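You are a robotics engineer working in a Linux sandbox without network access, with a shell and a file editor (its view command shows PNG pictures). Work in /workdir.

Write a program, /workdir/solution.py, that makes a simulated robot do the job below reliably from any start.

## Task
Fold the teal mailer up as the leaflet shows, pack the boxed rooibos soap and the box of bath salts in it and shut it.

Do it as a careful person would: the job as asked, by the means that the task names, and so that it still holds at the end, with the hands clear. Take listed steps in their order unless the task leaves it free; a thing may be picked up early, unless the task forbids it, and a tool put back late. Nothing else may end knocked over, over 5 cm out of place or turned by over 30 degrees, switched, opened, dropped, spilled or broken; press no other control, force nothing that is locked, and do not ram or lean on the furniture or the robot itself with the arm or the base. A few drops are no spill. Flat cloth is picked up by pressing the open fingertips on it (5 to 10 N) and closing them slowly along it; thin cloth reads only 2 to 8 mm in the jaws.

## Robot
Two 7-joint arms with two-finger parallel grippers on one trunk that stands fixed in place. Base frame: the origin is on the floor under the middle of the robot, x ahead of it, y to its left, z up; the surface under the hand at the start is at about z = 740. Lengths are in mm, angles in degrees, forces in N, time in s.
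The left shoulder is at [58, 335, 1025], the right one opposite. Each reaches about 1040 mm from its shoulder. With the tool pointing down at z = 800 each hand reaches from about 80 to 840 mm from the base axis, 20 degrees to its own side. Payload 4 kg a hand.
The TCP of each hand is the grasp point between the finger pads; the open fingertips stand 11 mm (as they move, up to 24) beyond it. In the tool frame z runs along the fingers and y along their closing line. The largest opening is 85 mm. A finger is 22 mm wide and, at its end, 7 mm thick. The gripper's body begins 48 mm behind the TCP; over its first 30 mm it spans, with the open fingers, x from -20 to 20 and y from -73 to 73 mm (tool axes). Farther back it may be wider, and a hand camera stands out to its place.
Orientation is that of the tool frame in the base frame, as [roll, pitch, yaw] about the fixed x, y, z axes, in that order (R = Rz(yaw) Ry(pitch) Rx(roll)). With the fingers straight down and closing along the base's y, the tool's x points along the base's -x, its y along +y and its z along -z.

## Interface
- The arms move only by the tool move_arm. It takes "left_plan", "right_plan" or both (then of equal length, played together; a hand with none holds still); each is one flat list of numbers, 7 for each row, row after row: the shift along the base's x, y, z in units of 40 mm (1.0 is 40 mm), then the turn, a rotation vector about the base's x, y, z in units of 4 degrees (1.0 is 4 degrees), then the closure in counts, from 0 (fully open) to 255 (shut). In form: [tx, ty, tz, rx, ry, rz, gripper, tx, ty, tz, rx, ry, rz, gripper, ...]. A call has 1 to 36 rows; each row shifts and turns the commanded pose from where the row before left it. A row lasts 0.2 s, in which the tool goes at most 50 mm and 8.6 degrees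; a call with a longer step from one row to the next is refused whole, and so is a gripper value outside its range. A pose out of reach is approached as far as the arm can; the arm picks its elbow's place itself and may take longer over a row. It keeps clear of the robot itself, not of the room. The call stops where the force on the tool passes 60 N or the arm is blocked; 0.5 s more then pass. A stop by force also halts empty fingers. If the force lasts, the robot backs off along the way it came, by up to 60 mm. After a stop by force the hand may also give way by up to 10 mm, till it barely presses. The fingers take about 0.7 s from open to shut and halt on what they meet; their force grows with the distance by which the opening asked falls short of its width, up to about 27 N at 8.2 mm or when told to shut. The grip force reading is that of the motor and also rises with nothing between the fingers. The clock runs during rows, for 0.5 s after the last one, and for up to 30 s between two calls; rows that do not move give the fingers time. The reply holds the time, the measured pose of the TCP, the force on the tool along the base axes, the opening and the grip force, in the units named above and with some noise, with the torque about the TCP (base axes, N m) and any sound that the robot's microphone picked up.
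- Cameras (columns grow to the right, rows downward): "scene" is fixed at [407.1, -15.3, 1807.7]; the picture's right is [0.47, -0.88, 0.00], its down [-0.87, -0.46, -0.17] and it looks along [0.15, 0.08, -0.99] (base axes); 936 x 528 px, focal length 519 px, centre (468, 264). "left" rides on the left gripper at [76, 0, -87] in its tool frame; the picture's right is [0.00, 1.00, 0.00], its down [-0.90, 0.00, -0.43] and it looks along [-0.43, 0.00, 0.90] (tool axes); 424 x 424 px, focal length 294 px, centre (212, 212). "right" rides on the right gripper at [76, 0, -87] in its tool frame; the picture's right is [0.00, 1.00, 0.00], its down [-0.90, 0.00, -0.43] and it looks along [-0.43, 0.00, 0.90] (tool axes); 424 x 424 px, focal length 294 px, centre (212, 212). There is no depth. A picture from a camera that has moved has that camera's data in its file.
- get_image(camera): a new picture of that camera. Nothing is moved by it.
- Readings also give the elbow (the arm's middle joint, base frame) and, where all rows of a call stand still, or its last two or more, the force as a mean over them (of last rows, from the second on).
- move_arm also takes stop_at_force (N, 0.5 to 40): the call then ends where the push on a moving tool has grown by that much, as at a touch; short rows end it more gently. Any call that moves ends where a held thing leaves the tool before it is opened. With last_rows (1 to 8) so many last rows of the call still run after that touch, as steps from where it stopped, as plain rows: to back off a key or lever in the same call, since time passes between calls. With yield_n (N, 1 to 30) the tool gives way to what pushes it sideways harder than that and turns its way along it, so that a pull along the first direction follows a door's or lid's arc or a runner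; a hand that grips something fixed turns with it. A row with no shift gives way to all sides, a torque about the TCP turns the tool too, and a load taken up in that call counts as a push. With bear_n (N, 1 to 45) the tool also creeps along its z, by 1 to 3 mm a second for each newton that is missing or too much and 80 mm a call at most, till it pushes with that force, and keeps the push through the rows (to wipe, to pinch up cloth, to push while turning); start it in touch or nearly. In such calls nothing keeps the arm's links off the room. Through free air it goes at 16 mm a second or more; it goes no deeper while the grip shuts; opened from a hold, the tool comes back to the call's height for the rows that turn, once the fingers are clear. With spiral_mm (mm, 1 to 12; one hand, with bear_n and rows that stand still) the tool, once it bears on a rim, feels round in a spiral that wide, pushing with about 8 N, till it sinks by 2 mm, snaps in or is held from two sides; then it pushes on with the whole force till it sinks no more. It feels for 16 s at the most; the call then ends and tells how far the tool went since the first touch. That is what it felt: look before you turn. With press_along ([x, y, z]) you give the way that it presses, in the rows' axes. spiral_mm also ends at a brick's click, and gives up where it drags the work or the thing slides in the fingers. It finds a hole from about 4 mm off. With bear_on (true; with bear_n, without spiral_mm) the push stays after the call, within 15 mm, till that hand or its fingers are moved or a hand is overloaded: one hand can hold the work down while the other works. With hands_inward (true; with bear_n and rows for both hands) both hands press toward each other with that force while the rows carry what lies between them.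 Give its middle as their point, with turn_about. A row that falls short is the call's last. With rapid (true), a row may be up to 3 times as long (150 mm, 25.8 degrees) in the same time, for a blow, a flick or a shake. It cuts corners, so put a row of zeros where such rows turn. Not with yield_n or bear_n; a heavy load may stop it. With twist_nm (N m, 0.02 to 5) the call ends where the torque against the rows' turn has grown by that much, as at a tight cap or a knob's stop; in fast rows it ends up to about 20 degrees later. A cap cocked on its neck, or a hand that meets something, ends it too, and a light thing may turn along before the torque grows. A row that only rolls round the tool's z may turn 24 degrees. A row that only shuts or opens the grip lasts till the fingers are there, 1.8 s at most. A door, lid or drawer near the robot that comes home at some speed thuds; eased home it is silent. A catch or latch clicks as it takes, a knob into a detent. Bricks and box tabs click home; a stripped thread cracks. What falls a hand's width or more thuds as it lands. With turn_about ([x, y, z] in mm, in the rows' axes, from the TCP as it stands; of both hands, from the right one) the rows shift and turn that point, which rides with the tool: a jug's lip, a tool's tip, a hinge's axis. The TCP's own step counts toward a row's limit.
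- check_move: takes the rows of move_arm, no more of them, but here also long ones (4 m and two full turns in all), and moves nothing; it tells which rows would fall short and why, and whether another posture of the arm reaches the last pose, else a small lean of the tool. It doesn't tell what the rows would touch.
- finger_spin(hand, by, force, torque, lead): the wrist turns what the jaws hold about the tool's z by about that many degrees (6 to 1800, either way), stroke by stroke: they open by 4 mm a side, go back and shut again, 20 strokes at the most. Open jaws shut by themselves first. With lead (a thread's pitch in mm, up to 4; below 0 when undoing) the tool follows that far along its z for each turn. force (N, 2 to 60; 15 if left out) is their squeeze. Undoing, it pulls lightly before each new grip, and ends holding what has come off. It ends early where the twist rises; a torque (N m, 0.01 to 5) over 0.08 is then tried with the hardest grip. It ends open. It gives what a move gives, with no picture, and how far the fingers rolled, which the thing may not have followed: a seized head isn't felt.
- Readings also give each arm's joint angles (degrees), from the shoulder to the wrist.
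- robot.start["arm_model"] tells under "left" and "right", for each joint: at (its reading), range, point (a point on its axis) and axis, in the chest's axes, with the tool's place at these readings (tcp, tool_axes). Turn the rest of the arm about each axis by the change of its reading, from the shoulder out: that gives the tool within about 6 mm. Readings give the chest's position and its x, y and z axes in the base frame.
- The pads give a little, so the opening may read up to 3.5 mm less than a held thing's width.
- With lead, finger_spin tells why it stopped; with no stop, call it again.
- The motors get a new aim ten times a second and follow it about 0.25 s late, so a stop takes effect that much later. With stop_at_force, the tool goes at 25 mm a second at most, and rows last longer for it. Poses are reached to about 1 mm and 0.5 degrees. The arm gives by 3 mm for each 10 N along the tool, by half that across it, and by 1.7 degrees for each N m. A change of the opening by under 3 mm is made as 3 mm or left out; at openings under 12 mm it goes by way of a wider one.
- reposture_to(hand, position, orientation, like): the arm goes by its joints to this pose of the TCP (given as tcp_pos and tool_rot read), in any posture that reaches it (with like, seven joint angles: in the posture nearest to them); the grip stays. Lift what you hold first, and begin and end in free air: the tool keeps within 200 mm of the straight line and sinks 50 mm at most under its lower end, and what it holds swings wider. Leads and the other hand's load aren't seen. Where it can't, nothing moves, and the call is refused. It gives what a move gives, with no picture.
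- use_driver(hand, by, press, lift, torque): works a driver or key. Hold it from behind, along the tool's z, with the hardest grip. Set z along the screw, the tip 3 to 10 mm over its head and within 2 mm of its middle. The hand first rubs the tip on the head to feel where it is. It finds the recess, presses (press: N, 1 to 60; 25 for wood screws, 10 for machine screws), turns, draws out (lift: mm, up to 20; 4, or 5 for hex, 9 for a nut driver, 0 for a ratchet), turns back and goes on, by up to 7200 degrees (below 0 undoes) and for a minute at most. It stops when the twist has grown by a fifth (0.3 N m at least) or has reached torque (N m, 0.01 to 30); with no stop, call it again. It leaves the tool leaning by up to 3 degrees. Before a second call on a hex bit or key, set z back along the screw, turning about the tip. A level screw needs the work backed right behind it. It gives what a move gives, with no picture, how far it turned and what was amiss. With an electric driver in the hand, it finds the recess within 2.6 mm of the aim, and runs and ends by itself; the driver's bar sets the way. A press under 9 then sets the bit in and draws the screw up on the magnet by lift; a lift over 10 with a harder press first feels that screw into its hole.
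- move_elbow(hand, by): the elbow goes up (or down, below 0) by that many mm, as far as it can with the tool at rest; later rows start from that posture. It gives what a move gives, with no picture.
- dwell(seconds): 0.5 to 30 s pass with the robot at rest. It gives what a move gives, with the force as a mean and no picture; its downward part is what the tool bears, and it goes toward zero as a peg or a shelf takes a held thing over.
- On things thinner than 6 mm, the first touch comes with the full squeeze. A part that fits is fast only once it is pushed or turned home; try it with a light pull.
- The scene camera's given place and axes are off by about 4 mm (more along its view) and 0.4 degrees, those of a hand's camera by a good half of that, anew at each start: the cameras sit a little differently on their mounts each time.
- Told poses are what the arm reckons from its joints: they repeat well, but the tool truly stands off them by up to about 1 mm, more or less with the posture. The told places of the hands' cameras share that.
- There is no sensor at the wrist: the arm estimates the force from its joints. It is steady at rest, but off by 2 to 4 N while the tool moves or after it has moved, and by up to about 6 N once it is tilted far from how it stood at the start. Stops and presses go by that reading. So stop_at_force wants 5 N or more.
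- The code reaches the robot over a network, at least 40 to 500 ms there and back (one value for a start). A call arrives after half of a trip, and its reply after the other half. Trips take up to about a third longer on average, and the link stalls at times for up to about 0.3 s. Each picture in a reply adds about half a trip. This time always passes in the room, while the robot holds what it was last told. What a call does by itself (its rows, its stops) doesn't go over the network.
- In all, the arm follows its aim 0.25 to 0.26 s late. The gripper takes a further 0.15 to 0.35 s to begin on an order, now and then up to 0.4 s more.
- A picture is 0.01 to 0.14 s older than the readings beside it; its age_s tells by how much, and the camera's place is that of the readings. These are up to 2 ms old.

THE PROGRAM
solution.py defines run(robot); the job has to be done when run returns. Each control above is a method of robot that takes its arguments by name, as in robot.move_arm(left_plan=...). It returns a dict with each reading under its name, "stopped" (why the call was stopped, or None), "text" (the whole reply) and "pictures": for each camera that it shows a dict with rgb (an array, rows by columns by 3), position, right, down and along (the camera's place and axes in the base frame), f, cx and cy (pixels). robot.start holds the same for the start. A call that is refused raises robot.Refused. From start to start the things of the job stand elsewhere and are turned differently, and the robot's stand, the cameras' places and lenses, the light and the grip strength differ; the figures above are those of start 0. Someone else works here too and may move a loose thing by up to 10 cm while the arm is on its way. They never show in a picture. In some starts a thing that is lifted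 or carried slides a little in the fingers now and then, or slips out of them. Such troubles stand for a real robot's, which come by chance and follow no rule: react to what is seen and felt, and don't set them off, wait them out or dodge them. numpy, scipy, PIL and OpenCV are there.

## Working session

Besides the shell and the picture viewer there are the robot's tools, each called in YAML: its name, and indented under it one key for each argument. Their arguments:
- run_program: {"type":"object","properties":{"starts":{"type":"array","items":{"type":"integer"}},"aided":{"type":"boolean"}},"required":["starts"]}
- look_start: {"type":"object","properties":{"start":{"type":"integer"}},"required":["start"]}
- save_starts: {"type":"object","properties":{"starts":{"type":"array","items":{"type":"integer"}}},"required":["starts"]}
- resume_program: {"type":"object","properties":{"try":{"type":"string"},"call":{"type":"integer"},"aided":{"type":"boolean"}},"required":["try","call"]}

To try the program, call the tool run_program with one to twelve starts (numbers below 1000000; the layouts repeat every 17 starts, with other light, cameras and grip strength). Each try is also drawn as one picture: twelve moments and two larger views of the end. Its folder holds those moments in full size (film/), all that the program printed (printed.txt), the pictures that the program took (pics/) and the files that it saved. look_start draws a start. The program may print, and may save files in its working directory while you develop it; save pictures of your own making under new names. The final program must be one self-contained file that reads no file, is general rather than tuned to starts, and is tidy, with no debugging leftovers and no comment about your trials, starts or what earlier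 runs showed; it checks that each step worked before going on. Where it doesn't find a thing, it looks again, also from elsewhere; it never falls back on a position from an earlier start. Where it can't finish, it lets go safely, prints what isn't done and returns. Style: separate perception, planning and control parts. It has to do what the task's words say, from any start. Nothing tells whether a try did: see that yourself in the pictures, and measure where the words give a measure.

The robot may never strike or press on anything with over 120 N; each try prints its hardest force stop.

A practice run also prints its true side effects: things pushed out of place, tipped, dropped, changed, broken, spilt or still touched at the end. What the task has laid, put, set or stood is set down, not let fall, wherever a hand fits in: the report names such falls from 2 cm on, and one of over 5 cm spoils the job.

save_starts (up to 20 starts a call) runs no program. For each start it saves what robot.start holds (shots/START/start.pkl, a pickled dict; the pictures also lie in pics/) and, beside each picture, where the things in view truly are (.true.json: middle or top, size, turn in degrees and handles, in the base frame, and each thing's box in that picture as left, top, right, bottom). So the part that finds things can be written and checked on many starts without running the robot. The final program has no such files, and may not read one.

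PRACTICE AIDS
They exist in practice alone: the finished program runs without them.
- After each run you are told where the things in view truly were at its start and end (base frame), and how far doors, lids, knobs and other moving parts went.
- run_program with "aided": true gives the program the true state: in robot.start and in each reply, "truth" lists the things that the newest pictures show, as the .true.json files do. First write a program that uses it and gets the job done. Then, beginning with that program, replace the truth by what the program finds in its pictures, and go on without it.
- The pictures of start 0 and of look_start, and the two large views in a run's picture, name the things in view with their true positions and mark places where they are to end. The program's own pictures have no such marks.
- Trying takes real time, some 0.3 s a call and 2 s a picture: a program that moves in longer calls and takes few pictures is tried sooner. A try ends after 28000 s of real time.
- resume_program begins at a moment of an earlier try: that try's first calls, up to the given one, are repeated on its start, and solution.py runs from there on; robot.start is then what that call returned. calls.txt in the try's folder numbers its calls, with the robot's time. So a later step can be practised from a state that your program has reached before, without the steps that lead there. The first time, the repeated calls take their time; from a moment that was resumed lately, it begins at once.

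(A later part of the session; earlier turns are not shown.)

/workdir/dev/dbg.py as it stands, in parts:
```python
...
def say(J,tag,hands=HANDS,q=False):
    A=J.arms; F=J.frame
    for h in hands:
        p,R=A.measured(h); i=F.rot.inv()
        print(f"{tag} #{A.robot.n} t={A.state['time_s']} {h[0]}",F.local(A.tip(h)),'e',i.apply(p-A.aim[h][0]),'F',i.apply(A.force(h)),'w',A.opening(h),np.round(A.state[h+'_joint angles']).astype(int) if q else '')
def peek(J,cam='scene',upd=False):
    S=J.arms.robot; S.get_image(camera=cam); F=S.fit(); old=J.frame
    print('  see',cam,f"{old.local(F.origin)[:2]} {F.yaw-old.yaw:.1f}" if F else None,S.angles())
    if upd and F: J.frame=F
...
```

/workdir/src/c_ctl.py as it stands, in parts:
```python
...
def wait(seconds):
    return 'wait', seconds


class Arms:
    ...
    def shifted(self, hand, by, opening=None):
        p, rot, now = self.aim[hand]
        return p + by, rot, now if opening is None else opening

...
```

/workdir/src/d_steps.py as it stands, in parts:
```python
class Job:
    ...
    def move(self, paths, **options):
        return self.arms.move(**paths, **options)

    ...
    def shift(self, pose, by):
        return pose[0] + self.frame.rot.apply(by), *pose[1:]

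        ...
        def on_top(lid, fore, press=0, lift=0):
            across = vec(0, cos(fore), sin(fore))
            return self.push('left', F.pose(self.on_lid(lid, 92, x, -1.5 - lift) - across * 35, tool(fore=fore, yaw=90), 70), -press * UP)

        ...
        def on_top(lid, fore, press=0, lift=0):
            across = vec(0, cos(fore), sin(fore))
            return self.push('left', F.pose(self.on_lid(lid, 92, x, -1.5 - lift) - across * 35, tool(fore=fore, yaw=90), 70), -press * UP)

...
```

```bash
cd /workdir && cat src/d_steps.py
```

```text
class Job:
    def __init__(self, robot):
        self.arms = Arms(robot)
        self.frame = SQUARE

    def move(self, paths, **options):
        return self.arms.move(**paths, **options)

    def push(self, hand, pose, force):
        return self.arms.pushing(hand, pose, self.frame.rot.apply(force))

    def rise(self, hand, by, opening=None):
        return self.arms.shifted(hand, by * UP, opening)

    def square(self, goal):
        """Slide the flat blank to goal, caged by a fingertip in each of two opposite inside corners."""
        start = self.frame
        slant = -1 if start.yaw > -90 else 1

        def corner(frame, hand, gap, height, force=0):
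            s = SIDE[hand]
            attitude = tool(yaw=-90 * s)
            x = s * (149.5 + gap + tip_extent(attitude, vec(1, 0, 0)))
            y = s * slant * (60 + gap + tip_extent(attitude, vec(0, 1, 0)))
            pose = frame.touch((x, y, 0), attitude, np.zeros(3), height)
            return self.arms.pushing(hand, pose, frame.rot.apply(force * vec(-s, -s * slant * 0.7, -0.7)))

        self.move({h: [corner(start, h, 8, 130), corner(start, h, 8, 15), 40, corner(start, h, 8, -1.5)] for h in HANDS})
        say(self, 'down', q=True)
        way = [Frame(*(start.origin + (goal.origin - start.origin) * k)[:2], start.yaw + (goal.yaw - start.yaw) * k)
               for k in np.linspace(0, 1, 7)]
        self.move({h: [25, corner(start, h, 0, 0, 3.5), 60] + [corner(f, h, 0, 0, 3.5) for f in way[1:]] for h in HANDS})
        self.frame = goal
        say(self, 'dragged', q=True)
        self.move({h: [corner(goal, h, 6, 0), corner(goal, h, 8, 70)] for h in HANDS})

    def above(self, spot, attitude, height):
        return self.frame.touch((*spot, 0), attitude, np.zeros(3), height)

    def press(self, hand, spot, attitude, force=32):
        """The path that goes down on the floor of the mailer and holds it to the table."""
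        pose = self.above(spot, attitude, 3)
        return [40, pose, 60, self.push(hand, pose, -force * UP)]

    def unpress(self, hand, spot, attitude, height):
        return [60, self.above(spot, attitude, 4), 220, self.above(spot, attitude, height)]

    def front_wall(self, over=142):
        F, x, spot, holder = self.frame, -30, (-6, 14), tool(side=30)

        def on_wall(a, force):
            attitude = tool(side=-20 * np.clip((a - 30) / 60, 0, 1))
            out, normal = vec(0, -cos(a), sin(a)), vec(0, sin(a), cos(a))
            r = 62.5 if a < 90 else 48
            point = vec(x, -59, 1.5) + r * out - 1.5 * normal
            height = min(46, point[2] - 1.0 - max(0, a - 35) * 0.25) if a < 90 else point[2]
            return self.push('left', F.touch(point, attitude, (0, 1, 0), height), -force * out + min(3, a / 3) * normal)

        self.move(dict(right=[self.above((spot[0] + 50, spot[1]), holder, 90), self.above(spot, holder, 8)],
                       left=[self.above((x - 30, -145), tool(), 70), self.above((x, -140), tool(), 15), 60, self.above((x, -140), tool(), -1.5)]))
        say(self, 'pre', q=True)
        self.move(dict(right=self.press('right', spot, holder), left=[wait(0.8), 30, on_wall(0, 13)]))
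        say(self, 'push')
        self.move(dict(left=[12, on_wall(3, 13), 30] + [on_wall(a, 12) for a in range(6, 31, 6)] + [70]
                       + [on_wall(a, max(0, (60 - a) / 3)) for a in range(40, 131, 10)] + [30, on_wall(over, 0)]))
        say(self, 'over', q=True); peek(self)
        self.move(dict(left=[wait(3.4), 100, on_wall(125, 0), self.above((x, -75), tool(side=-20), 80)],
                       right=[wait(4.2)] + self.unpress('right', spot, holder, 20)))
        say(self, 'off'); peek(self, upd=True)

    def raise_lid(self):
        F, x, spot, holder = self.frame, -30, (-5, -22), tool(side=24, fore=20)
        worker = tool(fore=9, yaw=25)

        def on_tuck(lid, force, lap):
            bend = lid + min(9, lid * 0.4)
            out = vec(0, cos(bend), sin(bend))
            point = vec(x, 122 + 114.6 * cos(lid), 1.5 + 114.6 * sin(lid)) + 56.4 * out
            point -= lap * (out if bend > 99 else vec(0, -sin(9), 1))
            pose = F.touch(point, worker, (0, -1, 0), max(0, point[2]))
            return self.push('left', pose, (0, -force, min(1, lid / 5) - 1))

        behind = (x, 313)
        self.move(dict(right=[self.above(spot, holder, 8)],
                       left=[self.above((-120, -40), tool(side=-10), 110), self.above((-110, 200), worker, 60), self.above(behind, worker, 15),
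                             50, self.above(behind, worker, -2)]))
        self.move(dict(right=self.press('right', spot, holder), left=[wait(0.8), 25, on_tuck(0, 10, 2.5)]))
        say(self, 'push')
        self.move(dict(left=[12, on_tuck(1, 10, 2.5), 30, on_tuck(3, 9, 2.5), 70] + [on_tuck(a, 9 - a / 7, 2.5) for a in range(9, 40, 6)]
                       + [150, on_tuck(20, -8, 2.5), self.above(behind, worker, 35), self.above(behind, worker, 3)]))
        say(self, 'set'); peek(self)
        self.move(dict(left=[70] + [on_tuck(a, 6 - a / 10, 18) for a in range(8, 49, 8)] + [130]
                       + [on_tuck(a, 0, min(32, a - 38)) for a in range(58, 100, 10)] + [wait(0.6)]))
        say(self, 'lid up'); peek(self)

    def back_wall(self, over=145):
        F, x = self.frame, -30

        def on_wall(a, r, force=0, lift=0):
            attitude = tool(side=-12, fore=-15 - 15 * np.clip((a - 50) / 60, 0, 1), yaw=180)
            out, normal = vec(0, cos(a), sin(a)), vec(0, -sin(a), cos(a))
            point = vec(x, 59, 1.5) + r * out - 1.5 * normal
            height = max(-1, point[2] - (1 if force else 7)) + lift
            return self.push('left', F.touch(point, attitude, (0, -1, 0), height), -force * out + min(3, a / 3) * normal)

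        rolled = self.arms.aim['left'][0], F.rot * tool(fore=9, yaw=180), 0
        down = [F.touch((x, y, 0), tool(side=-8, fore=fore, yaw=180), (0, -1, 0), z)
                for y, z, fore in ((105, 105, -2), (98, 72, -12), (100, 48, -17), (108, 26, -17), (123, 14, -15))]
        if not self.move(dict(left=[rolled, 120, *down, 60, on_wall(0, 67, lift=5), 20, on_wall(0, 67)])): return
        self.move(dict(left=[30, on_wall(0, 64.5, 10), 12, on_wall(3, 64.5, 10), 40] + [on_wall(a, 64.5, 9) for a in range(7, 43, 7)]
                       + [100, on_wall(30, 74), on_wall(15, 76), on_wall(3, 74)]))
        say(self, 'under', ['left'], q=True); peek(self)
        self.move(dict(left=[70, on_wall(12, 60), on_wall(28, 53), on_wall(45, 48)] + [on_wall(a, 48) for a in range(60, 91, 15)]))
        say(self, '90', ['left'], q=True); peek(self)
        self.move(dict(left=[70] + [on_wall(a, 48) for a in range(105, 136, 15)] + [30, on_wall(over, 48)]))
        say(self, 'over', ['left'], q=True); peek(self)
        self.move(dict(left=[wait(3.4), 100, on_wall(120, 48), on_wall(95, 48), self.above((x - 10, 125), tool(side=-20, fore=-20, yaw=180), 30),
                             220, self.above((-185, 125), tool(side=-40, fore=-5, yaw=195), 25)]))
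        say(self, 'off', ['left'], q=True); peek(self, upd=True)

    def ears(self, hand, walls, over=152):
        F, s = self.frame, SIDE[hand]
        attitude = tool(side=50 * s, yaw=-205 * s)

        def on_ear(t, a, d=38, gap=0):
            wall = walls[t]
            along, inward = vec(0, t * cos(wall), sin(wall)), vec(0, -t * sin(wall), cos(wall))
            out, normal = vec(s * cos(a), 0, 0) + inward * sin(a), vec(-s * sin(a), 0, 0) + inward * cos(a)
            return F.touch(vec(95 * s, 59 * t, 1.5) + d * out - (1.5 + gap) * normal + (15 + 4 * sin(a)) * along, attitude, normal)

        for t in (1, -1):
            self.move({hand: [self.above((185 * s, 90 * t), attitude, 15), on_ear(t, 0, gap=14), 80]
                       + [on_ear(t, a) for a in range(0, 141, 20)] + [40, on_ear(t, over)]})
            say(self, 'ear', [hand], q=True); peek(self)
            self.move({hand: [wait(2.6), 120, on_ear(t, 125), on_ear(t, 100), on_ear(t, 75), 220, self.above((185 * s, 25 * t), attitude, 15)]})
            peek(self)

    def roll_of(self, hand, rot):
        """The hand's roll in the mailer's axes, within the range that its wrist allows."""
        attitude = self.frame.rot.inv() * rot * tool().inv()
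        yaw = attitude.as_euler('XYZ', degrees=True)[2] * -SIDE[hand]
        return ((yaw + 40) % 360 - 40) * -SIDE[hand]

    def rolling(self, hand, start, goal):
        """The path that rolls the hand on the spot from pose start to the roll of pose goal."""
        by = self.roll_of(hand, goal[1]) - self.roll_of(hand, start[1])
        return [(start[0], start[1] * turn('z', -by * k / 3), start[2]) for k in (1, 2, 3)] if abs(by) > 40 else []

    def swap(self, holder):
        """Hand the holding over to holder; the other hand goes out to its own side."""
        s, worker = SIDE[holder], OTHER[holder]
        spot, attitude = (30 * s, -4), tool(side=18 * s, yaw=-270 * s)
        p, rot = self.arms.measured(worker)
        up, ready = (p + 95 * UP, rot, 0), self.above((-190 * s, -10), tool(side=-25 * s, yaw=190 * s), 95)
        out = self.frame.pose((-190 * s, -10, 100), self.frame.rot.inv() * rot)
        first = self.above((185 * s, -10), tool(side=25 * s, yaw=-230 * s), 95)
        self.move({worker: [60, (p + UP, rot, 0), 220, up, out, *self.rolling(worker, out, ready), ready],
                   holder: [wait(1), first, self.above(spot, attitude, 90), self.above(spot, attitude, 8), *self.press(holder, spot, attitude)]})
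        say(self, 'swap', q=True); peek(self, upd=True)

    def jaws(self, hand, x, y, z, opening, lean=0, fore=0, force=(0, 0)):
        """The open hand on its own side of the mailer, its outer fingertip's inner edge x from the middle."""
        s = SIDE[hand]
        attitude = tool(side=s * lean, fore=fore, yaw=-180 * s)
        across = attitude.apply((0, 1, 0))
        tip = vec(s * x, y, z) - across * np.sign(across[0]) * s * opening / 2
        return self.push(hand, self.frame.pose(tip, attitude, opening), vec(s * force[0], 0, force[1]))

    def crease_side(self, hand):
        F, s = self.frame, SIDE[hand]

        def on_end(a, push=0, r=61.5, lift=0):
            lean = -a / 4
            out, normal = vec(s * cos(a), 0, sin(a)), vec(-s * sin(a), 0, cos(a))
            point = vec(168 * s, -3, 1.5 + min(1.5, a / 15)) + r * out - 1.5 * normal
            tip = point + 11 * vec(s * cos(lean), 0, -sin(lean)) - 2 * vec(s * sin(lean), 0, cos(lean))
            tip[2] = max(tip[2], -0.7) + lift
            return self.push(hand, F.pose(tip, tool(side=s * lean, yaw=-270 * s)), -push * out + min(1.5, a / 3) * normal)

        self.move({hand: [on_end(0, r=72, lift=60), on_end(0, r=72, lift=8), 20, on_end(0, r=72), 30, on_end(0, 10)]})
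        say(self, 'push', [hand], q=True)
        self.move({hand: [12, on_end(3, 10), 45] + [on_end(a, 11) for a in range(9, 59, 7)] + [100, on_end(45, r=68), on_end(25, r=90)]})
        say(self, 'creased', [hand]); peek(self)

    def raise_side(self, hand):
        F, s = self.frame, SIDE[hand]

        def pinched(outer, total, opening=0, pull=0, back=0):
            point = vec(98.2, 1.5) + 70 * vec(cos(outer), sin(outer)) + (40 + back) * vec(cos(total), sin(total))
            pose = F.pose((s * point[0], -28, point[1]), tool(side=s * (90 - total), yaw=-180 * s), opening)
            return self.push(hand, pose, pull * vec(s * cos(outer), 0, sin(outer)))

        start = pinched(0, 50, 50, back=22)
        self.move({hand: [F.pose((262 * s, -28, 45), tool(side=20 * s, yaw=-180 * s), 50), self.shift(start, (14 * s, 0, -14)), 70,
                          self.shift(pinched(0, 50, 50), (3 * s, 0, 0)), pinched(0, 50, 30), pinched(0, 50, 14), pinched(0, 50), wait(0.6)]})
        say(self, 'pinch', [hand], q=True); peek(self)
        self.move({hand: [70] + [pinched(0, a, pull=7) for a in (55, 70, 85, 100)] + [wait(0.4)]})
        say(self, '100', [hand]); peek(self)
        self.move({hand: [70] + [pinched(b, 105, pull=2) for b in range(12, 85, 12)] + [wait(1)]})
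        say(self, 'lifted', [hand], q=True); peek(self)
        self.move({hand: [100, pinched(65, 100), pinched(50, 95), pinched(50, 95, 50), wait(0.4), 220, pinched(45, 85, 50, back=45)]})
        say(self, 'off', [hand]); peek(self)

    def shift(self, pose, by):
        return pose[0] + self.frame.rot.apply(by), *pose[1:]

    def on_side(self, hand, x, z, lean=0, opening=0, press=0, y=25):
        return self.jaws(hand, x, y, z, opening, lean, 40, (0, -press))

    def roll_side(self, hand):
        def jaws(*args):
            return self.on_side(hand, *args)

        self.move({hand: [jaws(235, 105, 25, 85), jaws(240, 48, 45, 85), 90, jaws(165, 50, 45, 85), jaws(135, 49, 45, 80)]})
        say(self, 'near', [hand], q=True); peek(self)
        self.move({hand: [70, jaws(115, 50, 45, 68), jaws(101, 52, 40, 55), jaws(100, 53, 25, 47)]})
        say(self, 'up', [hand], q=True); peek(self)
        self.move({hand: [40, jaws(100, 53, 12, 42), jaws(100, 50, 0, 38), jaws(100, 43, 0, 32), jaws(100, 40, 0, 25), jaws(100, 38, 0, 18),
                          jaws(101, 28, 0, 16), jaws(98, 28, 0, 6), wait(0.8)]})
        say(self, 'shut', [hand], q=True); peek(self)
        self.move({hand: [25, jaws(98, 16, 0, 6, 34), wait(0.4)]})
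        say(self, 'down', [hand]); peek(self)
        self.move({hand: [80, jaws(98, 19, 0, 6), jaws(102, 21, 0, 14), wait(0.4), 40, jaws(102, 15, 0, 14, 22), 80, jaws(102, 19, 0, 14), jaws(107, 30, 0, 25)]})
        say(self, 'off', [hand]); peek(self)

    def clamp_ears(self, hand):
        F, s = self.frame, SIDE[hand]
        attitude = tool(yaw=-270 * s)

        def astride(a, force=0, lift=0):
            y, z = 59 + 51 * cos(a) - 42 * sin(a), 1.5 + 51 * sin(a) + 42 * cos(a)
            return self.push(hand, F.pose((99 * s, 0, z + lift), attitude, 2 * (y - 7)), -force * UP)

        p, rot = self.arms.measured(hand)
        self.move({hand: [60, (p + UP, rot, 0), 220, self.above((30 * s, -10), attitude, 90), astride(66, lift=25), 60, astride(66, lift=4), wait(0.4)]})
        self.move({hand: [20, astride(68, 3), astride(74, 4), wait(0.2), astride(80, 5), wait(0.2), astride(86, 6), wait(0.2), astride(92, 12), wait(0.4)]})
        say(self, 'clamp', [hand], q=True); peek(self)

    def carry(self, goal):
        """Take the left hand off the ears and let the right one slide the mailer to goal by its wall."""
        F = self.frame
        self.move(dict(right=[self.on_side('right', 107, 32, 0, 25), self.on_side('right', 95, 32), wait(0.8)],
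                       left=[wait(1), 60, F.pose((-99, -5, 75), tool(yaw=270), 30), 220, F.pose((-140, -20, 100), tool(yaw=270))]))
        self.frame = goal
        self.move(dict(right=[80, self.on_side('right', 95, 32), wait(0.2), self.on_side('right', 107, 32, 0, 25), wait(0.4), 150, self.on_side('right', 107, 95, 0, 25, y=-20)],
                       left=[goal.pose((-231, -3, 100), tool(yaw=270))]))
        say(self, 'carried', q=True); peek(self, upd=True)
        spot, attitude = (30, -12), tool(side=18, yaw=-270)
        self.move(dict(right=[self.above((60, -20), tool(side=18, fore=10, yaw=-240), 100), self.above(spot, attitude, 90),
                              self.above(spot, attitude, 8), *self.press('right', spot, attitude)]))
        say(self, 'hold', q=True)

    def clear_hands(self):
        F = self.frame
        self.move(dict(left=[self.on_side('left', 107, 90, 0, 25, y=-15), F.pose((-280, -20, 220), tool(side=-25, fore=20, yaw=180))],
                       right=self.unpress('right', (30, -12), tool(side=18, yaw=-270), 95) + [F.pose((200, -20, 130), tool(side=10, yaw=-200))]))
        self.arms.reposture('left', F.pose((-300, 20, 200), tool(side=-50, yaw=270)), (-45, 65, -55, 70, -20, 80, -70))
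        say(self, 'clear', q=True); peek(self, upd=True)

    def pack(self, box, x):
        centre, yaw, (length, width, height) = box
        F, arms = self.frame, self.arms
        roll = (yaw + 170) % 180 - 170
        attitude = tool(yaw=roll)
        spot = centre + (SQUARE.rot * attitude).apply((6, 0, 0))

        def over(z, opening):
            return Frame(*spot[:2], -90).pose((0, 0, centre[2] - height / 2 - TABLE + z), attitude, opening)

        def inside(z, opening, x=x, y=-4):
            return F.pose((x, y, z), tool(side=-4 * np.sign(x)), opening)

        grip = width - 4
        high = over(100, 85)
        self.move(dict(right=[*self.rolling('right', arms.aim['right'], high), high, over(30, 85), 80, over(6, width + 22), over(6, grip), wait(0.6)]))
        say(self, 'grip', ['right'], q=True); print(arms.state['right_finger_force'])
        self.move(dict(right=[100, over(85, grip), 200, F.pose((190, -25, 90), tool(), grip), inside(90, grip, y=-15), inside(82, grip),
                              120, inside(25, grip), 40, inside(11, grip)]), carrying=True)
        say(self, 'in', ['right'], q=True); peek(self, 'right')
        self.move(dict(right=[inside(11, width + 4), wait(0.4), 100, inside(30, width + 4), 220, inside(90, width + 4), F.pose((200, -25, 110), tool(), 85)]))
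        say(self, 'out', ['right']); peek(self, upd=True)

    def on_lid(self, lid, u, x=0, front=0):
        return vec(x, 60, 64.5) + u * vec(0, cos(lid), sin(lid)) + front * vec(0, -sin(lid), cos(lid))

    def at_tuck(self, hand, bend, opening=0, x=47, press=0, lid=86):
        s = SIDE[hand]
        tip = self.on_lid(lid, 114.6 + 26 * cos(bend), s * x, 26 * sin(bend))
        return self.push(hand, self.frame.pose(tip, tool(side=85 * s, fore=lid + bend - 90, yaw=-270 * s), opening), -press * UP)

    def at_wing(self, hand, a, d=38, out=0, lid=86):
        s = SIDE[hand]
        x, front = 87.3 + d * cos(a) + 1.5 * sin(a) + out, d * sin(a) - 1.5 * cos(a) - 6.5 * (a < 90)
        opening = max(20, front + np.interp(a, (100, 150), (22, 1.5))) if a < 150 else front + 1.5
        return self.frame.pose(self.on_lid(lid, 72, s * x, front - opening / 2), tool(side=80 * s, fore=lid - 90, yaw=-270 * s), opening)

    def bend_tuck(self):
        ready, out = self.at_tuck('right', 0, 60, 150), self.frame.pose((190, -30, 150), tool(side=20), 60)
        self.move(dict(right=[out, *self.rolling('right', out, ready), ready, 120, self.at_tuck('right', 0, 60),
                              self.at_tuck('right', 0, 30), self.at_tuck('right', 0), wait(0.6)],
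                       left=[self.at_wing('left', -35, out=70)]))
        say(self, 'tuck', q=True); peek(self)
        self.move(dict(right=[self.at_tuck('right', b, press=8) for b in range(0, 97, 8)]))
        say(self, 'bent', ['right'], q=True); peek(self)
        self.move(dict(right=[self.at_tuck('right', b, press=8) for b in range(90, 49, -8)]))
        say(self, 'rest', ['right']); peek(self)

    def fold_wing(self, hand, over=160):
        self.move({hand: [self.at_wing(hand, -35, out=70), self.at_wing(hand, -35, out=8), 70] + [self.at_wing(hand, a) for a in range(0, 91, 15)]})
        say(self, 'wing90', [hand], q=True); peek(self)
        self.move({hand: [60] + [self.at_wing(hand, a) for a in (105, 120, 130, 140, 150, over)] + [wait(0.6)]})
        say(self, 'wing', [hand], q=True); peek(self)
        self.move({hand: [wait(2.4), 80] + [self.at_wing(hand, a) for a in (145, 130, 115, 100, 85)] + [220, self.at_wing(hand, 85, out=85)]})
        say(self, 'off', [hand]); peek(self)

    def pass_tuck(self):
        self.move(dict(left=[self.at_tuck('left', 50, 30, 160), 120, self.at_tuck('left', 50, 22), self.at_tuck('left', 50), wait(0.6)]))
        self.move(dict(left=[self.at_tuck('left', 50, press=8)],
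                       right=[self.at_tuck('right', 50), self.at_tuck('right', 50, 25), wait(0.4), self.at_tuck('right', 50, 25, 180)]))
        say(self, 'passed', q=True); peek(self)

    def shut_lid(self):
        F, x = self.frame, 40

        def behind(y, out=0):
            return F.touch((55 + out, y, 45 + out / 2), tool(side=50, fore=-18, yaw=-180), (0, -1, 0))

        def on_corner(lid, bend, slack=0, r=30):
            upper = self.on_lid(lid, 114.6 - r, x, -1.5)
            lower = self.on_lid(lid, 114.6 + r * cos(bend) + 1.5 * sin(bend), x, r * sin(bend) - 1.5 * cos(bend))
            fore = max(lid + bend / 2 - 180, -3)
            across = vec(0, cos(fore), sin(fore))
            opening = (upper - lower) @ across + slack
            return F.pose(lower + across * opening / 2, tool(fore=fore, yaw=90), opening)

        def on_top(lid, fore, press=0, lift=0):
            across = vec(0, cos(fore), sin(fore))
            return self.push('left', F.pose(self.on_lid(lid, 92, x, -1.5 - lift) - across * 35, tool(fore=fore, yaw=90), 70), -press * UP)

        self.move(dict(right=[behind(85, 130), behind(78), 60, behind(62)],
                       left=[wait(2), self.at_tuck('left', 50), self.at_tuck('left', 50, 25), wait(0.4), self.at_tuck('left', 50, 25, 130)]))
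        say(self, 'stop', q=True)

    def shut2(self):
        F, x = self.frame, 40

        def on_corner(lid, bend, r=30, slack=0):
            upper = self.on_lid(lid, 86, x, -1.5)
            lower = self.on_lid(lid, 114.6 + r * cos(bend) + 1.5 * sin(bend), x, r * sin(bend) - 1.5 * cos(bend))
            fore = max(np.degrees(np.arctan2(upper[2] - lower[2], upper[1] - lower[1])), -3)
            across = vec(0, cos(fore), sin(fore))
            lower = lower + 6.5 * across * (lid + bend < 175)
            opening = (upper - lower) @ across + slack
            return F.pose(lower + across * opening / 2, tool(fore=fore, yaw=90), opening)

        def on_top(lid, fore, press=0, lift=0):
            across = vec(0, cos(fore), sin(fore))
            return self.push('left', F.pose(self.on_lid(lid, 92, x, -1.5 - lift) - across * 35, tool(fore=fore, yaw=90), 70), -press * UP)

        first = on_corner(86, 50, 46, 15)
        up = F.pose((-130, 20, 260), tool(side=-45, yaw=270), 25)
        #self.move(dict(left=[up, *self.rolling('left', up, first), self.shift(first, (0, 0, 45)), 100, self.shift(first, (0, 0, 10))]))
        self.move(dict(left=[self.shift(first, (0, 0, 10))]))
        say(self, 'above', q=True); peek(self)
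        for part in (((88, 51, 46, 12), (98, 54, 46, 8), (110, 58, 46, 4), (120, 64, 46, 2)), ((126, 70, 45), (131, 76, 44), (136, 85, 42)),
                     ((141, 96, 38), (145, 106, 34), (149, 110, 31)), ((155, 110), (162, 110))):
            self.move(dict(left=[50] + [on_corner(*p) for p in part]))
            say(self, str(part[-1]), ['left']); peek(self)
        self.move(dict(left=[60, on_top(162, 30), on_top(170, 20), 30, on_top(180, 12), on_top(181, 12, 8), wait(1)]))
        say(self, 'home'); peek(self)
        self.move(dict(left=[60, on_top(180, 12, lift=10), 220, on_top(180, 12, lift=90)]))
        say(self, 'off'); peek(self)
```

```bash
cd /workdir && cat dev/dbg.py dev/model.py dev/resume.py dev/res.py dev/e8.py dev/e9.py mk.sh; ls runs | tail -5
```

```text
# ---- development aids
import json,sys
FAKE=None
np.set_printoptions(precision=1,suppress=True,linewidth=200)
class Spy:
    def __init__(s,robot):
        s.robot=robot; s.Refused=robot.Refused; s.start=dict(robot.start); s.n=RESUME['call'] if RESUME else 0; s.job=None; s.fresh={}; s.truth={}; s.note(robot.start); s.pics=[]
        if 'left_tcp_pos' not in s.start: s.start.update(robot.dwell(seconds=0.5)); s.n+=1
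        if 'arm_model' not in s.start: s.start['arm_model']=ARM_MODEL
    def note(s,r):
        if r.get('truth'): s.fresh={x['name']:x for x in r['truth']}; s.truth.update(s.fresh)
    def move_arm(s,**k):
        s.n+=1; r=s.robot.move_arm(**k)
        extra=[l[:200] for l in r['text'].split('\n') if l and not l.startswith(('left_','right_','chest','time_s','left joints','right joints'))]
        extra=[l for l in extra if not l.startswith('stops so far')]
        if extra: print('  TXT',extra)
        if s.job:
            J=s.job
            with open('aims.jsonl','a') as f: f.write(json.dumps(dict(n=s.n,stopped=bool(r['stopped']),frame=[*J.frame.origin[:2],J.frame.yaw],aim={h:[list(a[0]),list(a[1].as_quat()),float(a[2])] for h,a in J.arms.aim.items()}))+'\n')
        return r
    def reposture_to(s,**k):
        s.n+=1; r=s.robot.reposture_to(**k); return r
    def dwell(s,**k): s.n+=1; return s.robot.dwell(**k)
    def get_image(s,camera):
        s.n+=1; r=s.robot.get_image(camera=camera); s.note(r)
        if r.get('truth'):
            with open('truth.jsonl','a') as f: f.write(json.dumps(dict(n=s.n,cam=camera,truth=r['truth']))+'\n')
        return r
    def __getattr__(s,k): return getattr(s.robot,k)
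    def fit(s):
        M={'front wall':(0,-59),'back wall':(0,59),'left outer wall':(-98.2,0),'right outer wall':(98.2,0)}
        a=[];b=[];T=s.fresh
        for n,p in M.items():
            if 'teal mailer '+n in T: a.append(p); b.append(T['teal mailer '+n]['pivot'][:2])
        if 'teal mailer' in T: a.append((0,0)); b.append(T['teal mailer']['centre'][:2])
        for n,t in T.items():
            if 'now' in t and t['centre'][2]<742.5:
                k=n[12:]; sg=-1 if 'left' in k else 1; k=k.replace('left ','').replace('right ','')
                c={'front ear':(121.2,-89.2),'back ear':(121.2,89.2),'outer wall':(130,0),'wall top':(164.8,0),'inner wall':(199.1,0),'lid wing':(110.3,180.1),'lid':(0,179.5),'tuck flap':(0,264.9),'front wall':(0,-90.4),'back wall':(0,90.6)}[k]
                a.append((sg*c[0],c[1])); b.append(t['centre'][:2])
        if len(a)<2: return None
        a=np.array(a)@[1,1j]; b=np.array(b)@[1,1j]; r=np.sum((b-b.mean())*np.conj(a-a.mean())); r/=abs(r); o=b.mean()-r*a.mean()
        return Frame(o.real,o.imag,np.degrees(np.angle(r)))
    def angles(s):
        sh=lambda n:''.join(w[0] for w in n.split()[2:]) if n.split()[2]!='lid' else 'lid'
        return ' '.join(f"{sh(n)}={t['now']:.0f}" for n,t in sorted(s.fresh.items()) if 'now' in t and abs(t['now'])>1.5)
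def say(J,tag,hands=HANDS,q=False):
    A=J.arms; F=J.frame
    for h in hands:
        p,R=A.measured(h); i=F.rot.inv()
        print(f"{tag} #{A.robot.n} t={A.state['time_s']} {h[0]}",F.local(A.tip(h)),'e',i.apply(p-A.aim[h][0]),'F',i.apply(A.force(h)),'w',A.opening(h),np.round(A.state[h+'_joint angles']).astype(int) if q else '')
def peek(J,cam='scene',upd=False):
    S=J.arms.robot; S.get_image(camera=cam); F=S.fit(); old=J.frame
    print('  see',cam,f"{old.local(F.origin)[:2]} {F.yaw-old.yaw:.1f}" if F else None,S.angles())
    if upd and F: J.frame=F
def begin(robot):
    S=Spy(robot); J=Job(S); S.job=J
    if FAKE: J.frame=Frame(*FAKE[2:5]) if len(FAKE)>2 else Frame(*FAKE[:2],-90); S.job=None
    elif RESUME and RESUME.get('aim'):
        J.frame=Frame(*RESUME['frame']); J.arms.aim={h:(np.array(a[0]),Rot.from_quat(a[1]),a[2]) for h,a in RESUME['aim'].items()}
        if S.fit() and RESUME.get('upd'): J.frame=S.fit()
    else: J.frame=S.fit()
    return J
def goods(J,name):
    if FAKE: return (vec(573,-173,757),-58,(82,52,19)) if 'soap' in name else (vec(652,-125,757),-58,(100,46,18))
    t=J.arms.robot.truth[name]; return np.array(t['centre'])+[0,0,.4],t['yaw'],t['size']
SOAP,SALTS='boxed rooibos soap','box of bath salts'
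ARM_MODEL={'left': {'at': [-27.08, 33.95, -53.8, 84.61, 27.79, 75.43, 150.94], 'range': [[-175.0, 175.0], [-126.0, 126.0], [-175.0, 175.0], [2.0, 145.0], [-175.0, 175.0], [-117.0, 117.0], [-175.0, 175.0]], 'point': [[60.0, 330.0, -128.4], [57.6, 334.8, 0.0], [159.3, 394.0, 174.5], [261.8, 442.2, 351.9], [436.2, 339.0, 302.6], [525.8, 289.2, 276.1], [525.9, 289.0, 108.6]], 'axis': [[0.0, 0.0, -1.0], [-0.4553, 0.8903, 0.0], [0.4972, 0.2543, 0.8295], [0.3271, 0.8306, -0.4507], [0.8468, -0.4694, -0.2504], [0.485, 0.8745, 0.0008], [0.0014, 0.0002, -1.0]], 'slides': [False, False, False, False, False, False, False], 'tcp': [526.1, 289.1, -33.4], 'tool_axes': [[-1.0, -0.0008, -0.0014], [-0.0008, 1.0, 0.0002], [0.0014, 0.0002, -1.0]]}, 'right': {'at': [-7.23, 33.42, -44.45, 82.53, 23.69, 73.66, 140.86], 'range': [[-175.0, 175.0], [-126.0, 126.0], [-175.0, 175.0], [2.0, 145.0], [-175.0, 175.0], [-117.0, 117.0], [-175.0, 175.0]], 'point': [[60.0, -330.0, -128.4], [59.3, -335.3, 0.0], [173.5, -356.2, 175.6], [285.3, -365.8, 353.6], [437.3, -234.7, 297.5], [516.1, -170.4, 267.7], [516.0, -170.2, 100.2]], 'axis': [[0.0, 0.0, 1.0], [0.1259, 0.992, 0.0], [-0.5464, 0.0693, -0.8346], [-0.49, 0.7817, 0.3857], [-0.7444, -0.6055, 0.2814], [-0.6309, 0.7758, 0.0003], [0.0001, -0.0002, 1.0]], 'slides': [False, False, False, False, False, False, False], 'tcp': [515.9, -170.2, -41.8], 'tool_axes': [[-1.0, 0.0003, 0.0001], [0.0003, 1.0, 0.0002], [-0.0001, 0.0002, -1.0]]}}
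RESUME={'call': 159, 'upd': True, 'aim': {'left': [[606.3689032397757, 119.80000000000003, 971.0349456654666], [-0.7068644733530208, 0.7068644733530209, 0.018509897659266868, -0.018509897659266878], 47.63339821281349], 'right': [[612.9289016818146, 86.24886967217232, 799.804380278406], [0.8951496342466804, -0.06611206169163847, -0.14177777382687382, -0.4174151296438729], 0.0]}, 'frame': [534.0, 159.8, -90.0]}
"""usage: res.py [try call [upd]] : writes dev/resume.py"""
import sys,json,os
R=None
if len(sys.argv)>1:
    t,c=sys.argv[1],int(sys.argv[2]); R=dict(call=c,upd=len(sys.argv)>3); f=f'/workdir/runs/{t}/aims.jsonl'
    if os.path.exists(f):
        L=[json.loads(l) for l in open(f)]; L=[l for l in L if l['n']<=c]
        if L and not L[-1]['stopped']: R.update(aim=L[-1]['aim'],frame=L[-1]['frame'])
open('/workdir/dev/resume.py','w').write(f'RESUME={R!r}\n'); print('aims' if R and 'aim' in R else 'no aims')
def run(robot):
    J=begin(robot)
    J.shut2()
    J.move(dict(left=[wait(5)])); peek(J)
def run(robot):
    J=begin(robot)
    J.front_wall(); J.raise_lid()
    J.back_wall()
    walls={-1:78,1:72}
    J.ears('left',walls)
    J.swap('left')
    J.ears('right',walls)
    J.crease_side('right'); J.raise_side('right'); J.clamp_ears('left'); J.roll_side('right')
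    J.carry(Frame(545,130,-90))
    J.crease_side('left'); J.raise_side('left')
    J.roll_side('left')
    J.clear_hands()
    J.pack(goods(J,SOAP),-30); J.pack(goods(J,SALTS),32)
    J.bend_tuck(); J.fold_wing('left'); J.pass_tuck(); J.fold_wing('right'); J.shut_lid()
#!/bin/bash
cd /workdir; cat src/a_geo.py src/c_ctl.py src/d_steps.py dev/model.py dev/resume.py dev/dbg.py "$@" > solution.py; date
033_start0
034_start0
035_start0
036_start0
037_start0
```

```bash
cd /workdir && cat runs/037_start0/printed.txt | cut -c1-260; ls runs/037_start0 runs/037_start0/pics; cat runs/036_start0/printed.txt | cut -c1-250 | head -20; cat dev/mont.py dev/rect.py
```

```text
above #160 t=331.6 l [ 40.5  64.2 220.9] e [0.5 0.2 0.4] F [ 0.1 -0.5  0.1] w 44.0 [ -3  60 -78  54  56 100  40]
above #160 t=331.6 r [53.5 75.  45.4] e [0.4 0.4 0.4] F [-2.7 -2.  -1.1] w 0.0 [ 22  68  13  60 -70  73  11]
  see scene [0. 0.] 0.0 bw=90 fw=89 liw=95 llw=90 lwt=85 lid=-5 rlw=91 row=90 rwt=89 tf=48
(120, 64, 46, 2) #162 t=335.2 l [ 40.8 -11.  160.9] e [ 0.8 -0.   0.5] F [-0.7 -1.4  0.1] w 64.9 
  see scene [0. 0.] 0.0 bw=90 fw=89 liw=95 llw=90 lwt=85 lid=34 rlw=91 row=90 rwt=89 tf=53
(136, 85, 42) #164 t=337.8 l [ 41.1 -28.5 122.7] e [ 1.  -0.5  1.3] F [ 1.1 -3.1  1.6] w 54.8 
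  see scene [-0.5  3. ] 0.5 bw=90 fw=89 liw=95 llw=90 lwt=85 lid=48 rlw=90 row=90 rwt=89 tf=76
  TXT ['stopped in row 4 (left hand): the held thing left the tool; the commanded pose is now the measured one']
(149, 110, 31) #167 t=340.7 l [ 40.6 -30.  102.5] e [ 0.5 -0.7  0.8] F [-0.4 -4.7  2.3] w 36.7 
  see scene [-0.5  4. ] 0.5 bw=90 fw=90 liw=95 llw=90 lwt=85 lid=59 rlw=90 row=90 rwt=89 tf=100
(162, 110) #169 t=342.4 l [ 41.  -33.2  94.8] e [ 0.9  2.5 12.4] F [-3.  -4.1 24.1] w 44.9 
  see scene [-0.5  4.2] 0.3 bw=91 fw=91 liw=95 llw=90 low=90 lwt=84 lid=60 rlw=90 row=90 rwt=89 tf=105
home #171 t=345.9 l [ 40.6 -64.3  59.3] e [1.3 2.8 5.9] F [-1.  -0.8 13. ] w 72.8 
home #171 t=345.9 r [53.  74.4 45. ] e [-0.  -0.2 -0. ] F [-2.3 -1.8 -1.1] w 0.0 
  see scene [-0.5  1. ] -0.6 bw=91 fw=91 liw=95 llw=90 low=90 lwt=84 lid=87 rlw=90 row=90 rwt=89 tf=44
off #173 t=347.5 l [ 40.2 -65.7 148.4] e [ 0.2  0.6 -0.5] F [ 0.5 -0.6  0.9] w 70.8 
off #173 t=347.5 r [52.9 74.5 44.9] e [-0.1 -0.1 -0.1] F [-2.1 -2.1 -0.7] w 0.0 
  see scene [ 0. -0.] -1.1 bw=91 fw=91 liw=95 llw=90 lwt=84 lid=40 rlw=90 row=90 rwt=89 tf=46
  see scene [ 0. -0.] -1.1 bw=91 fw=91 liw=95 llw=90 lwt=84 lid=40 rlw=90 row=90 rwt=89 tf=46
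runs/037_start0:
aims.jsonl
calls.txt
film
film.png
pics
printed.txt
solution.py
truth.jsonl

runs/037_start0/pics:
206_scene.json
206_scene.png
208_scene.json
208_scene.png
210_scene.json
210_scene.png
212_scene.json
212_scene.png
215_scene.json
215_scene.png
217_scene.json
217_scene.png
219_scene.json
219_scene.png
221_scene.json
221_scene.png
223_scene.json
223_scene.png
above #158 t=329.3 l [ 41.8  70.8 209.7] e [ 1.8 -0.4  0.2] F [-1.2 -0.4  1.4] w 48.0 [ -3  61 -78  54  57 100  40]
above #158 t=329.3 r [55.4 74.7 45.8] e [0.3 0.6 0.8] F [-2.5 -1.9 -0.8] w 0.0 [ 22  68  13  60 -70  73  11]
  see scene [ 1.2 -0. ] -0.6 bw=90 fw=89 liw=95 llw=90 low=90 lwt=85 lid=-5 rlw=91 row=90 rwt=89 tf=48
corner #160 t=332.0 l [ 40.8  15.6 154.3] e [ 0.8 -0.1  0.4] F [0.1 0.2 0.7] w 38.7 
corner #160 t=332.0 r [55.5 74.7 45.6] e [0.4 0.6 0.6] F [-2.5 -1.9 -0.8] w 0.0 
  see scene [ 1.2 -0. ] -0.6 bw=91 fw=89 liw=95 llw=90 low=90 lwt=85 lid=36 rlw=90 row=90 rwt=89 tf=48
146 #162 t=335.0 l [ 40.6 -27.  106.6] e [ 0.7 -0.4  0.3] F [-0.6  0.8  1.1] w 35.6 
146 #162 t=335.0 r [55.5 74.7 45.7] e [0.4 0.6 0.7] F [-3.4 -2.8 -0.2] w 0.0 
  see scene [ 0.8 -1.2] -0.9 bw=91 fw=89 liw=95 llw=90 low=90 lwt=85 lid=71 rlw=90 row=90 rwt=89 tf=48
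162 #164 t=337.1 l [ 40.4 -35.3  82.4] e [ 0.4 -0.6  1.5] F [-3.  -3.6  5. ] w 36.1 
162 #164 t=337.1 r [55.5 74.6 45.7] e [0.4 0.5 0.7] F [-3.4 -2.3 -0.3] w 0.0 
  see scene [ 0.8 -1.2] -0.9 bw=91 fw=90 liw=95 llw=90 low=90 lwt=85 lid=86 rlw=90 row=90 rwt=89 tf=42
home #166 t=340.5 l [ 40.4 -66.8  61. ] e [1.2 0.5 7. ] F [-0.9 -2.  15.4] w 74.8 
home #166 t=340.5 r [55.5 74.5 45.8] e [0.4 0.4 0.8] F [-3.9 -2.3  0.4] w 0.0 
  see scene [  6.  -27.4] -6.8 bw=91 fw=91 liw=95 llw=90 low=90 lwt=85 lid=87 rlw=90 row=90 rwt=89 tf=36
  TXT ['stopped in row 4 (left hand): the held thing left the tool; the commanded pose is now the measured one']
off #169 t=343.1 l [ 40.5 -66.5 148.6] e [ 0.5 -0.3 -0.1] F [-1.1 -0.5 -0.6] w 70.0 
off #169 t=343.1 r [185.   96.3 109.7] e [-0.1 -0.8 -0.3] F [-2.7 -1.7 -0.9] w 0.0 
  see scene [  6.  -27.4] -6.8 bw=91 fw=91 liw=95 llw=90 low=90 lwt=85 lid=48 rlw=90 row=90 rwt=89 tf=42
  see scene [  6.  -27.4] -6.8 bw=91 fw=91 liw=95 llw=90 low=90 lwt=85 lid=48 rlw=90 row=90 rwt=89 tf=42
import sys,glob
from PIL import Image,ImageDraw
# usage: mont.py out cols scale files...
out,cols,sc=sys.argv[1],int(sys.argv[2]),float(sys.argv[3]); fs=sys.argv[4:]
ims=[Image.open(f).convert('RGB') for f in fs]
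ims=[i.resize((int(i.width*sc),int(i.height*sc)),Image.LANCZOS) for i in ims]
w=max(i.width for i in ims);h=max(i.height for i in ims)
W=Image.new('RGB',(w*cols,h*((len(ims)+cols-1)//cols)))
for k,i in enumerate(ims):
    ImageDraw.Draw(i).text((3,3),fs[k].split('/')[-1],fill=(255,255,0)); W.paste(i,((k%cols)*w,(k//cols)*h))
W.save(out)
import sys,json,numpy as np,cv2
from PIL import Image,ImageDraw
def load(f):
    c=json.load(open(f[:-4]+'.json')); c['rgb']=np.array(Image.open(f).convert('RGB'))
    for k in('position','right','down','along'): c[k]=np.array(c[k])
    return c
def proj(c,P):
    d=P-c['position']; z=d@c['along']
    return np.stack([c['cx']+c['f']*(d@c['right'])/z,c['cy']+c['f']*(d@c['down'])/z],-1)
def rect(c,O,yaw,x0,x1,y0,y1,s,z=743):
    X,Y=np.meshgrid(np.arange(x0,x1,1/s),np.arange(y1,y0,-1/s)); a=np.radians(yaw)
    P=np.stack([O[0]+X*np.cos(a)-Y*np.sin(a),O[1]+X*np.sin(a)+Y*np.cos(a),X*0+z],-1)
    uv=proj(c,P).astype(np.float32)-0.5
    return cv2.remap(c['rgb'],uv[...,0],uv[...,1],cv2.INTER_CUBIC)
def grid(im,x0,x1,y0,y1,s,step=20):
    I=Image.fromarray(im);D=ImageDraw.Draw(I,'RGBA')
    for x in range(x0,x1,step):
        D.line([((x-x0)*s,0),((x-x0)*s,I.height)],fill=(255,0,0,70)); D.text(((x-x0)*s+2,2),str(x),fill=(255,255,0))
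    for y in range(y1,y0,-step):
        D.line([(0,(y1-y)*s),(I.width,(y1-y)*s)],fill=(255,0,0,70)); D.text((2,(y1-y)*s+2),str(y),fill=(255,255,0))
    return I
```

View /workdir/runs/037_start0/film.png

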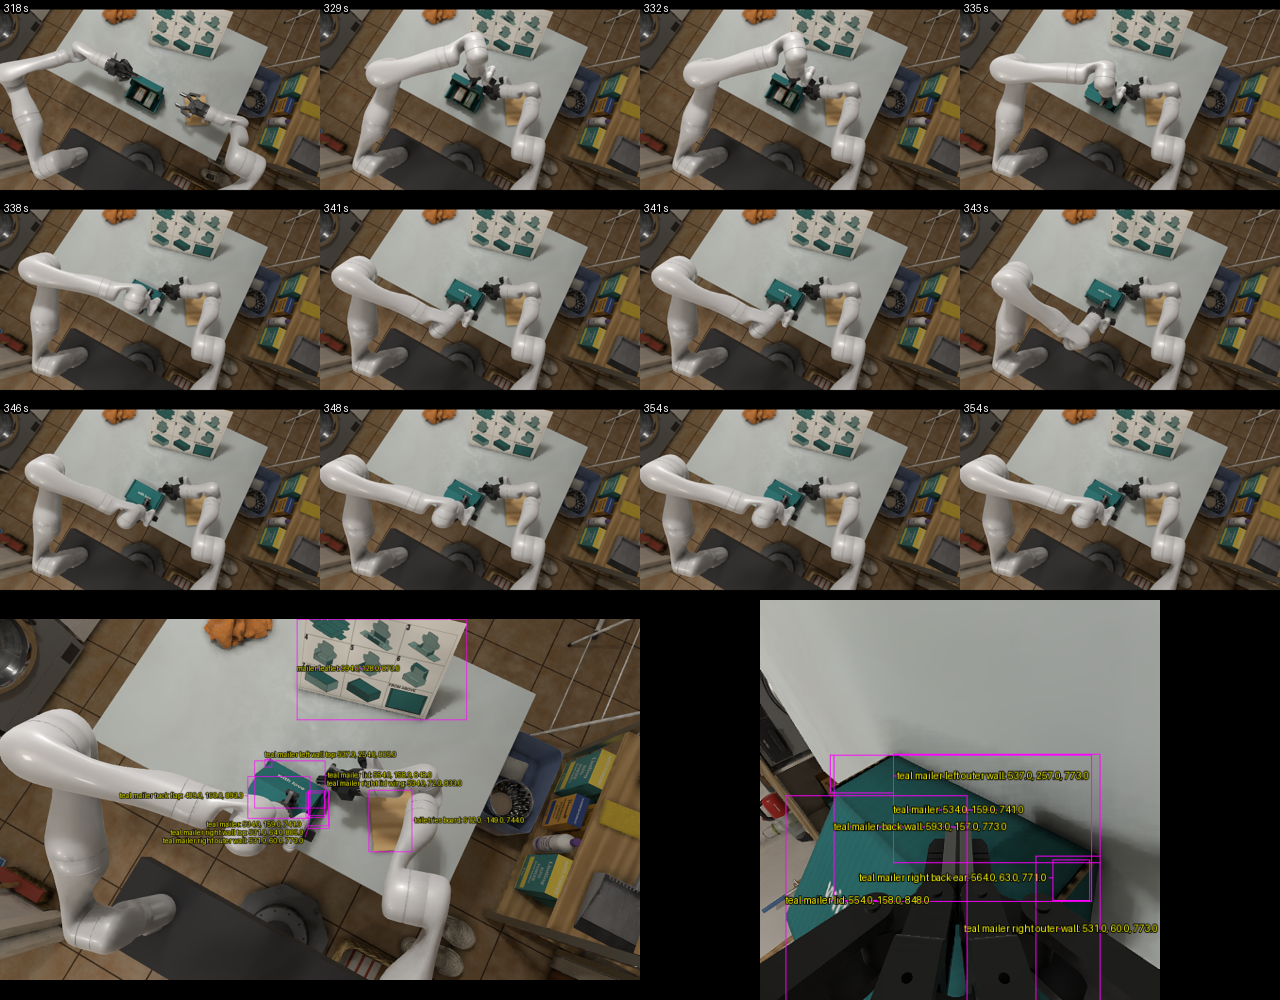

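```bash
cd /workdir && python3 - <<'E'
s=open('src/d_steps.py').read()
s=s.replace("""        self.move(dict(left=[self.shift(first, (0, 0, 10))]))
""","""        self.move(dict(left=[self.shift(first, (0, 0, 10))], right=[30, self.arms.shifted('right', F.rot.apply((0, -3, 0)))]))
""")
s=s.replace("""((126, 70, 45), (131, 76, 44), (136, 85, 42)),
                     ((141, 96, 38), (145, 106, 34), (149, 110, 31)), ((155, 110), (162, 110))):""","""((126, 72, 45), (131, 82, 44), (135, 94, 41)),
                     ((139, 106, 37), (142, 115, 34), (146, 120, 31)), ((153, 120), (162, 116, 28))):""")
s=s.replace("""        self.move(dict(left=[60, on_top(162, 30), on_top(170, 20), 30, on_top(180, 12), on_top(181, 12, 8), wait(1)]))
""","""        self.move(dict(left=[60, on_top(162, 30), on_top(170, 20)]))
        say(self, '170'); peek(self)
        self.move(dict(left=[30, on_top(180, 12), on_top(181, 12, 8), wait(1)]))
""")
open('src/d_steps.py','w').write(s)
E
python3 dev/res.py 036_start0 159 upd; ./mk.sh dev/e8.py
```

```text
aims
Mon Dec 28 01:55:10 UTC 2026
```

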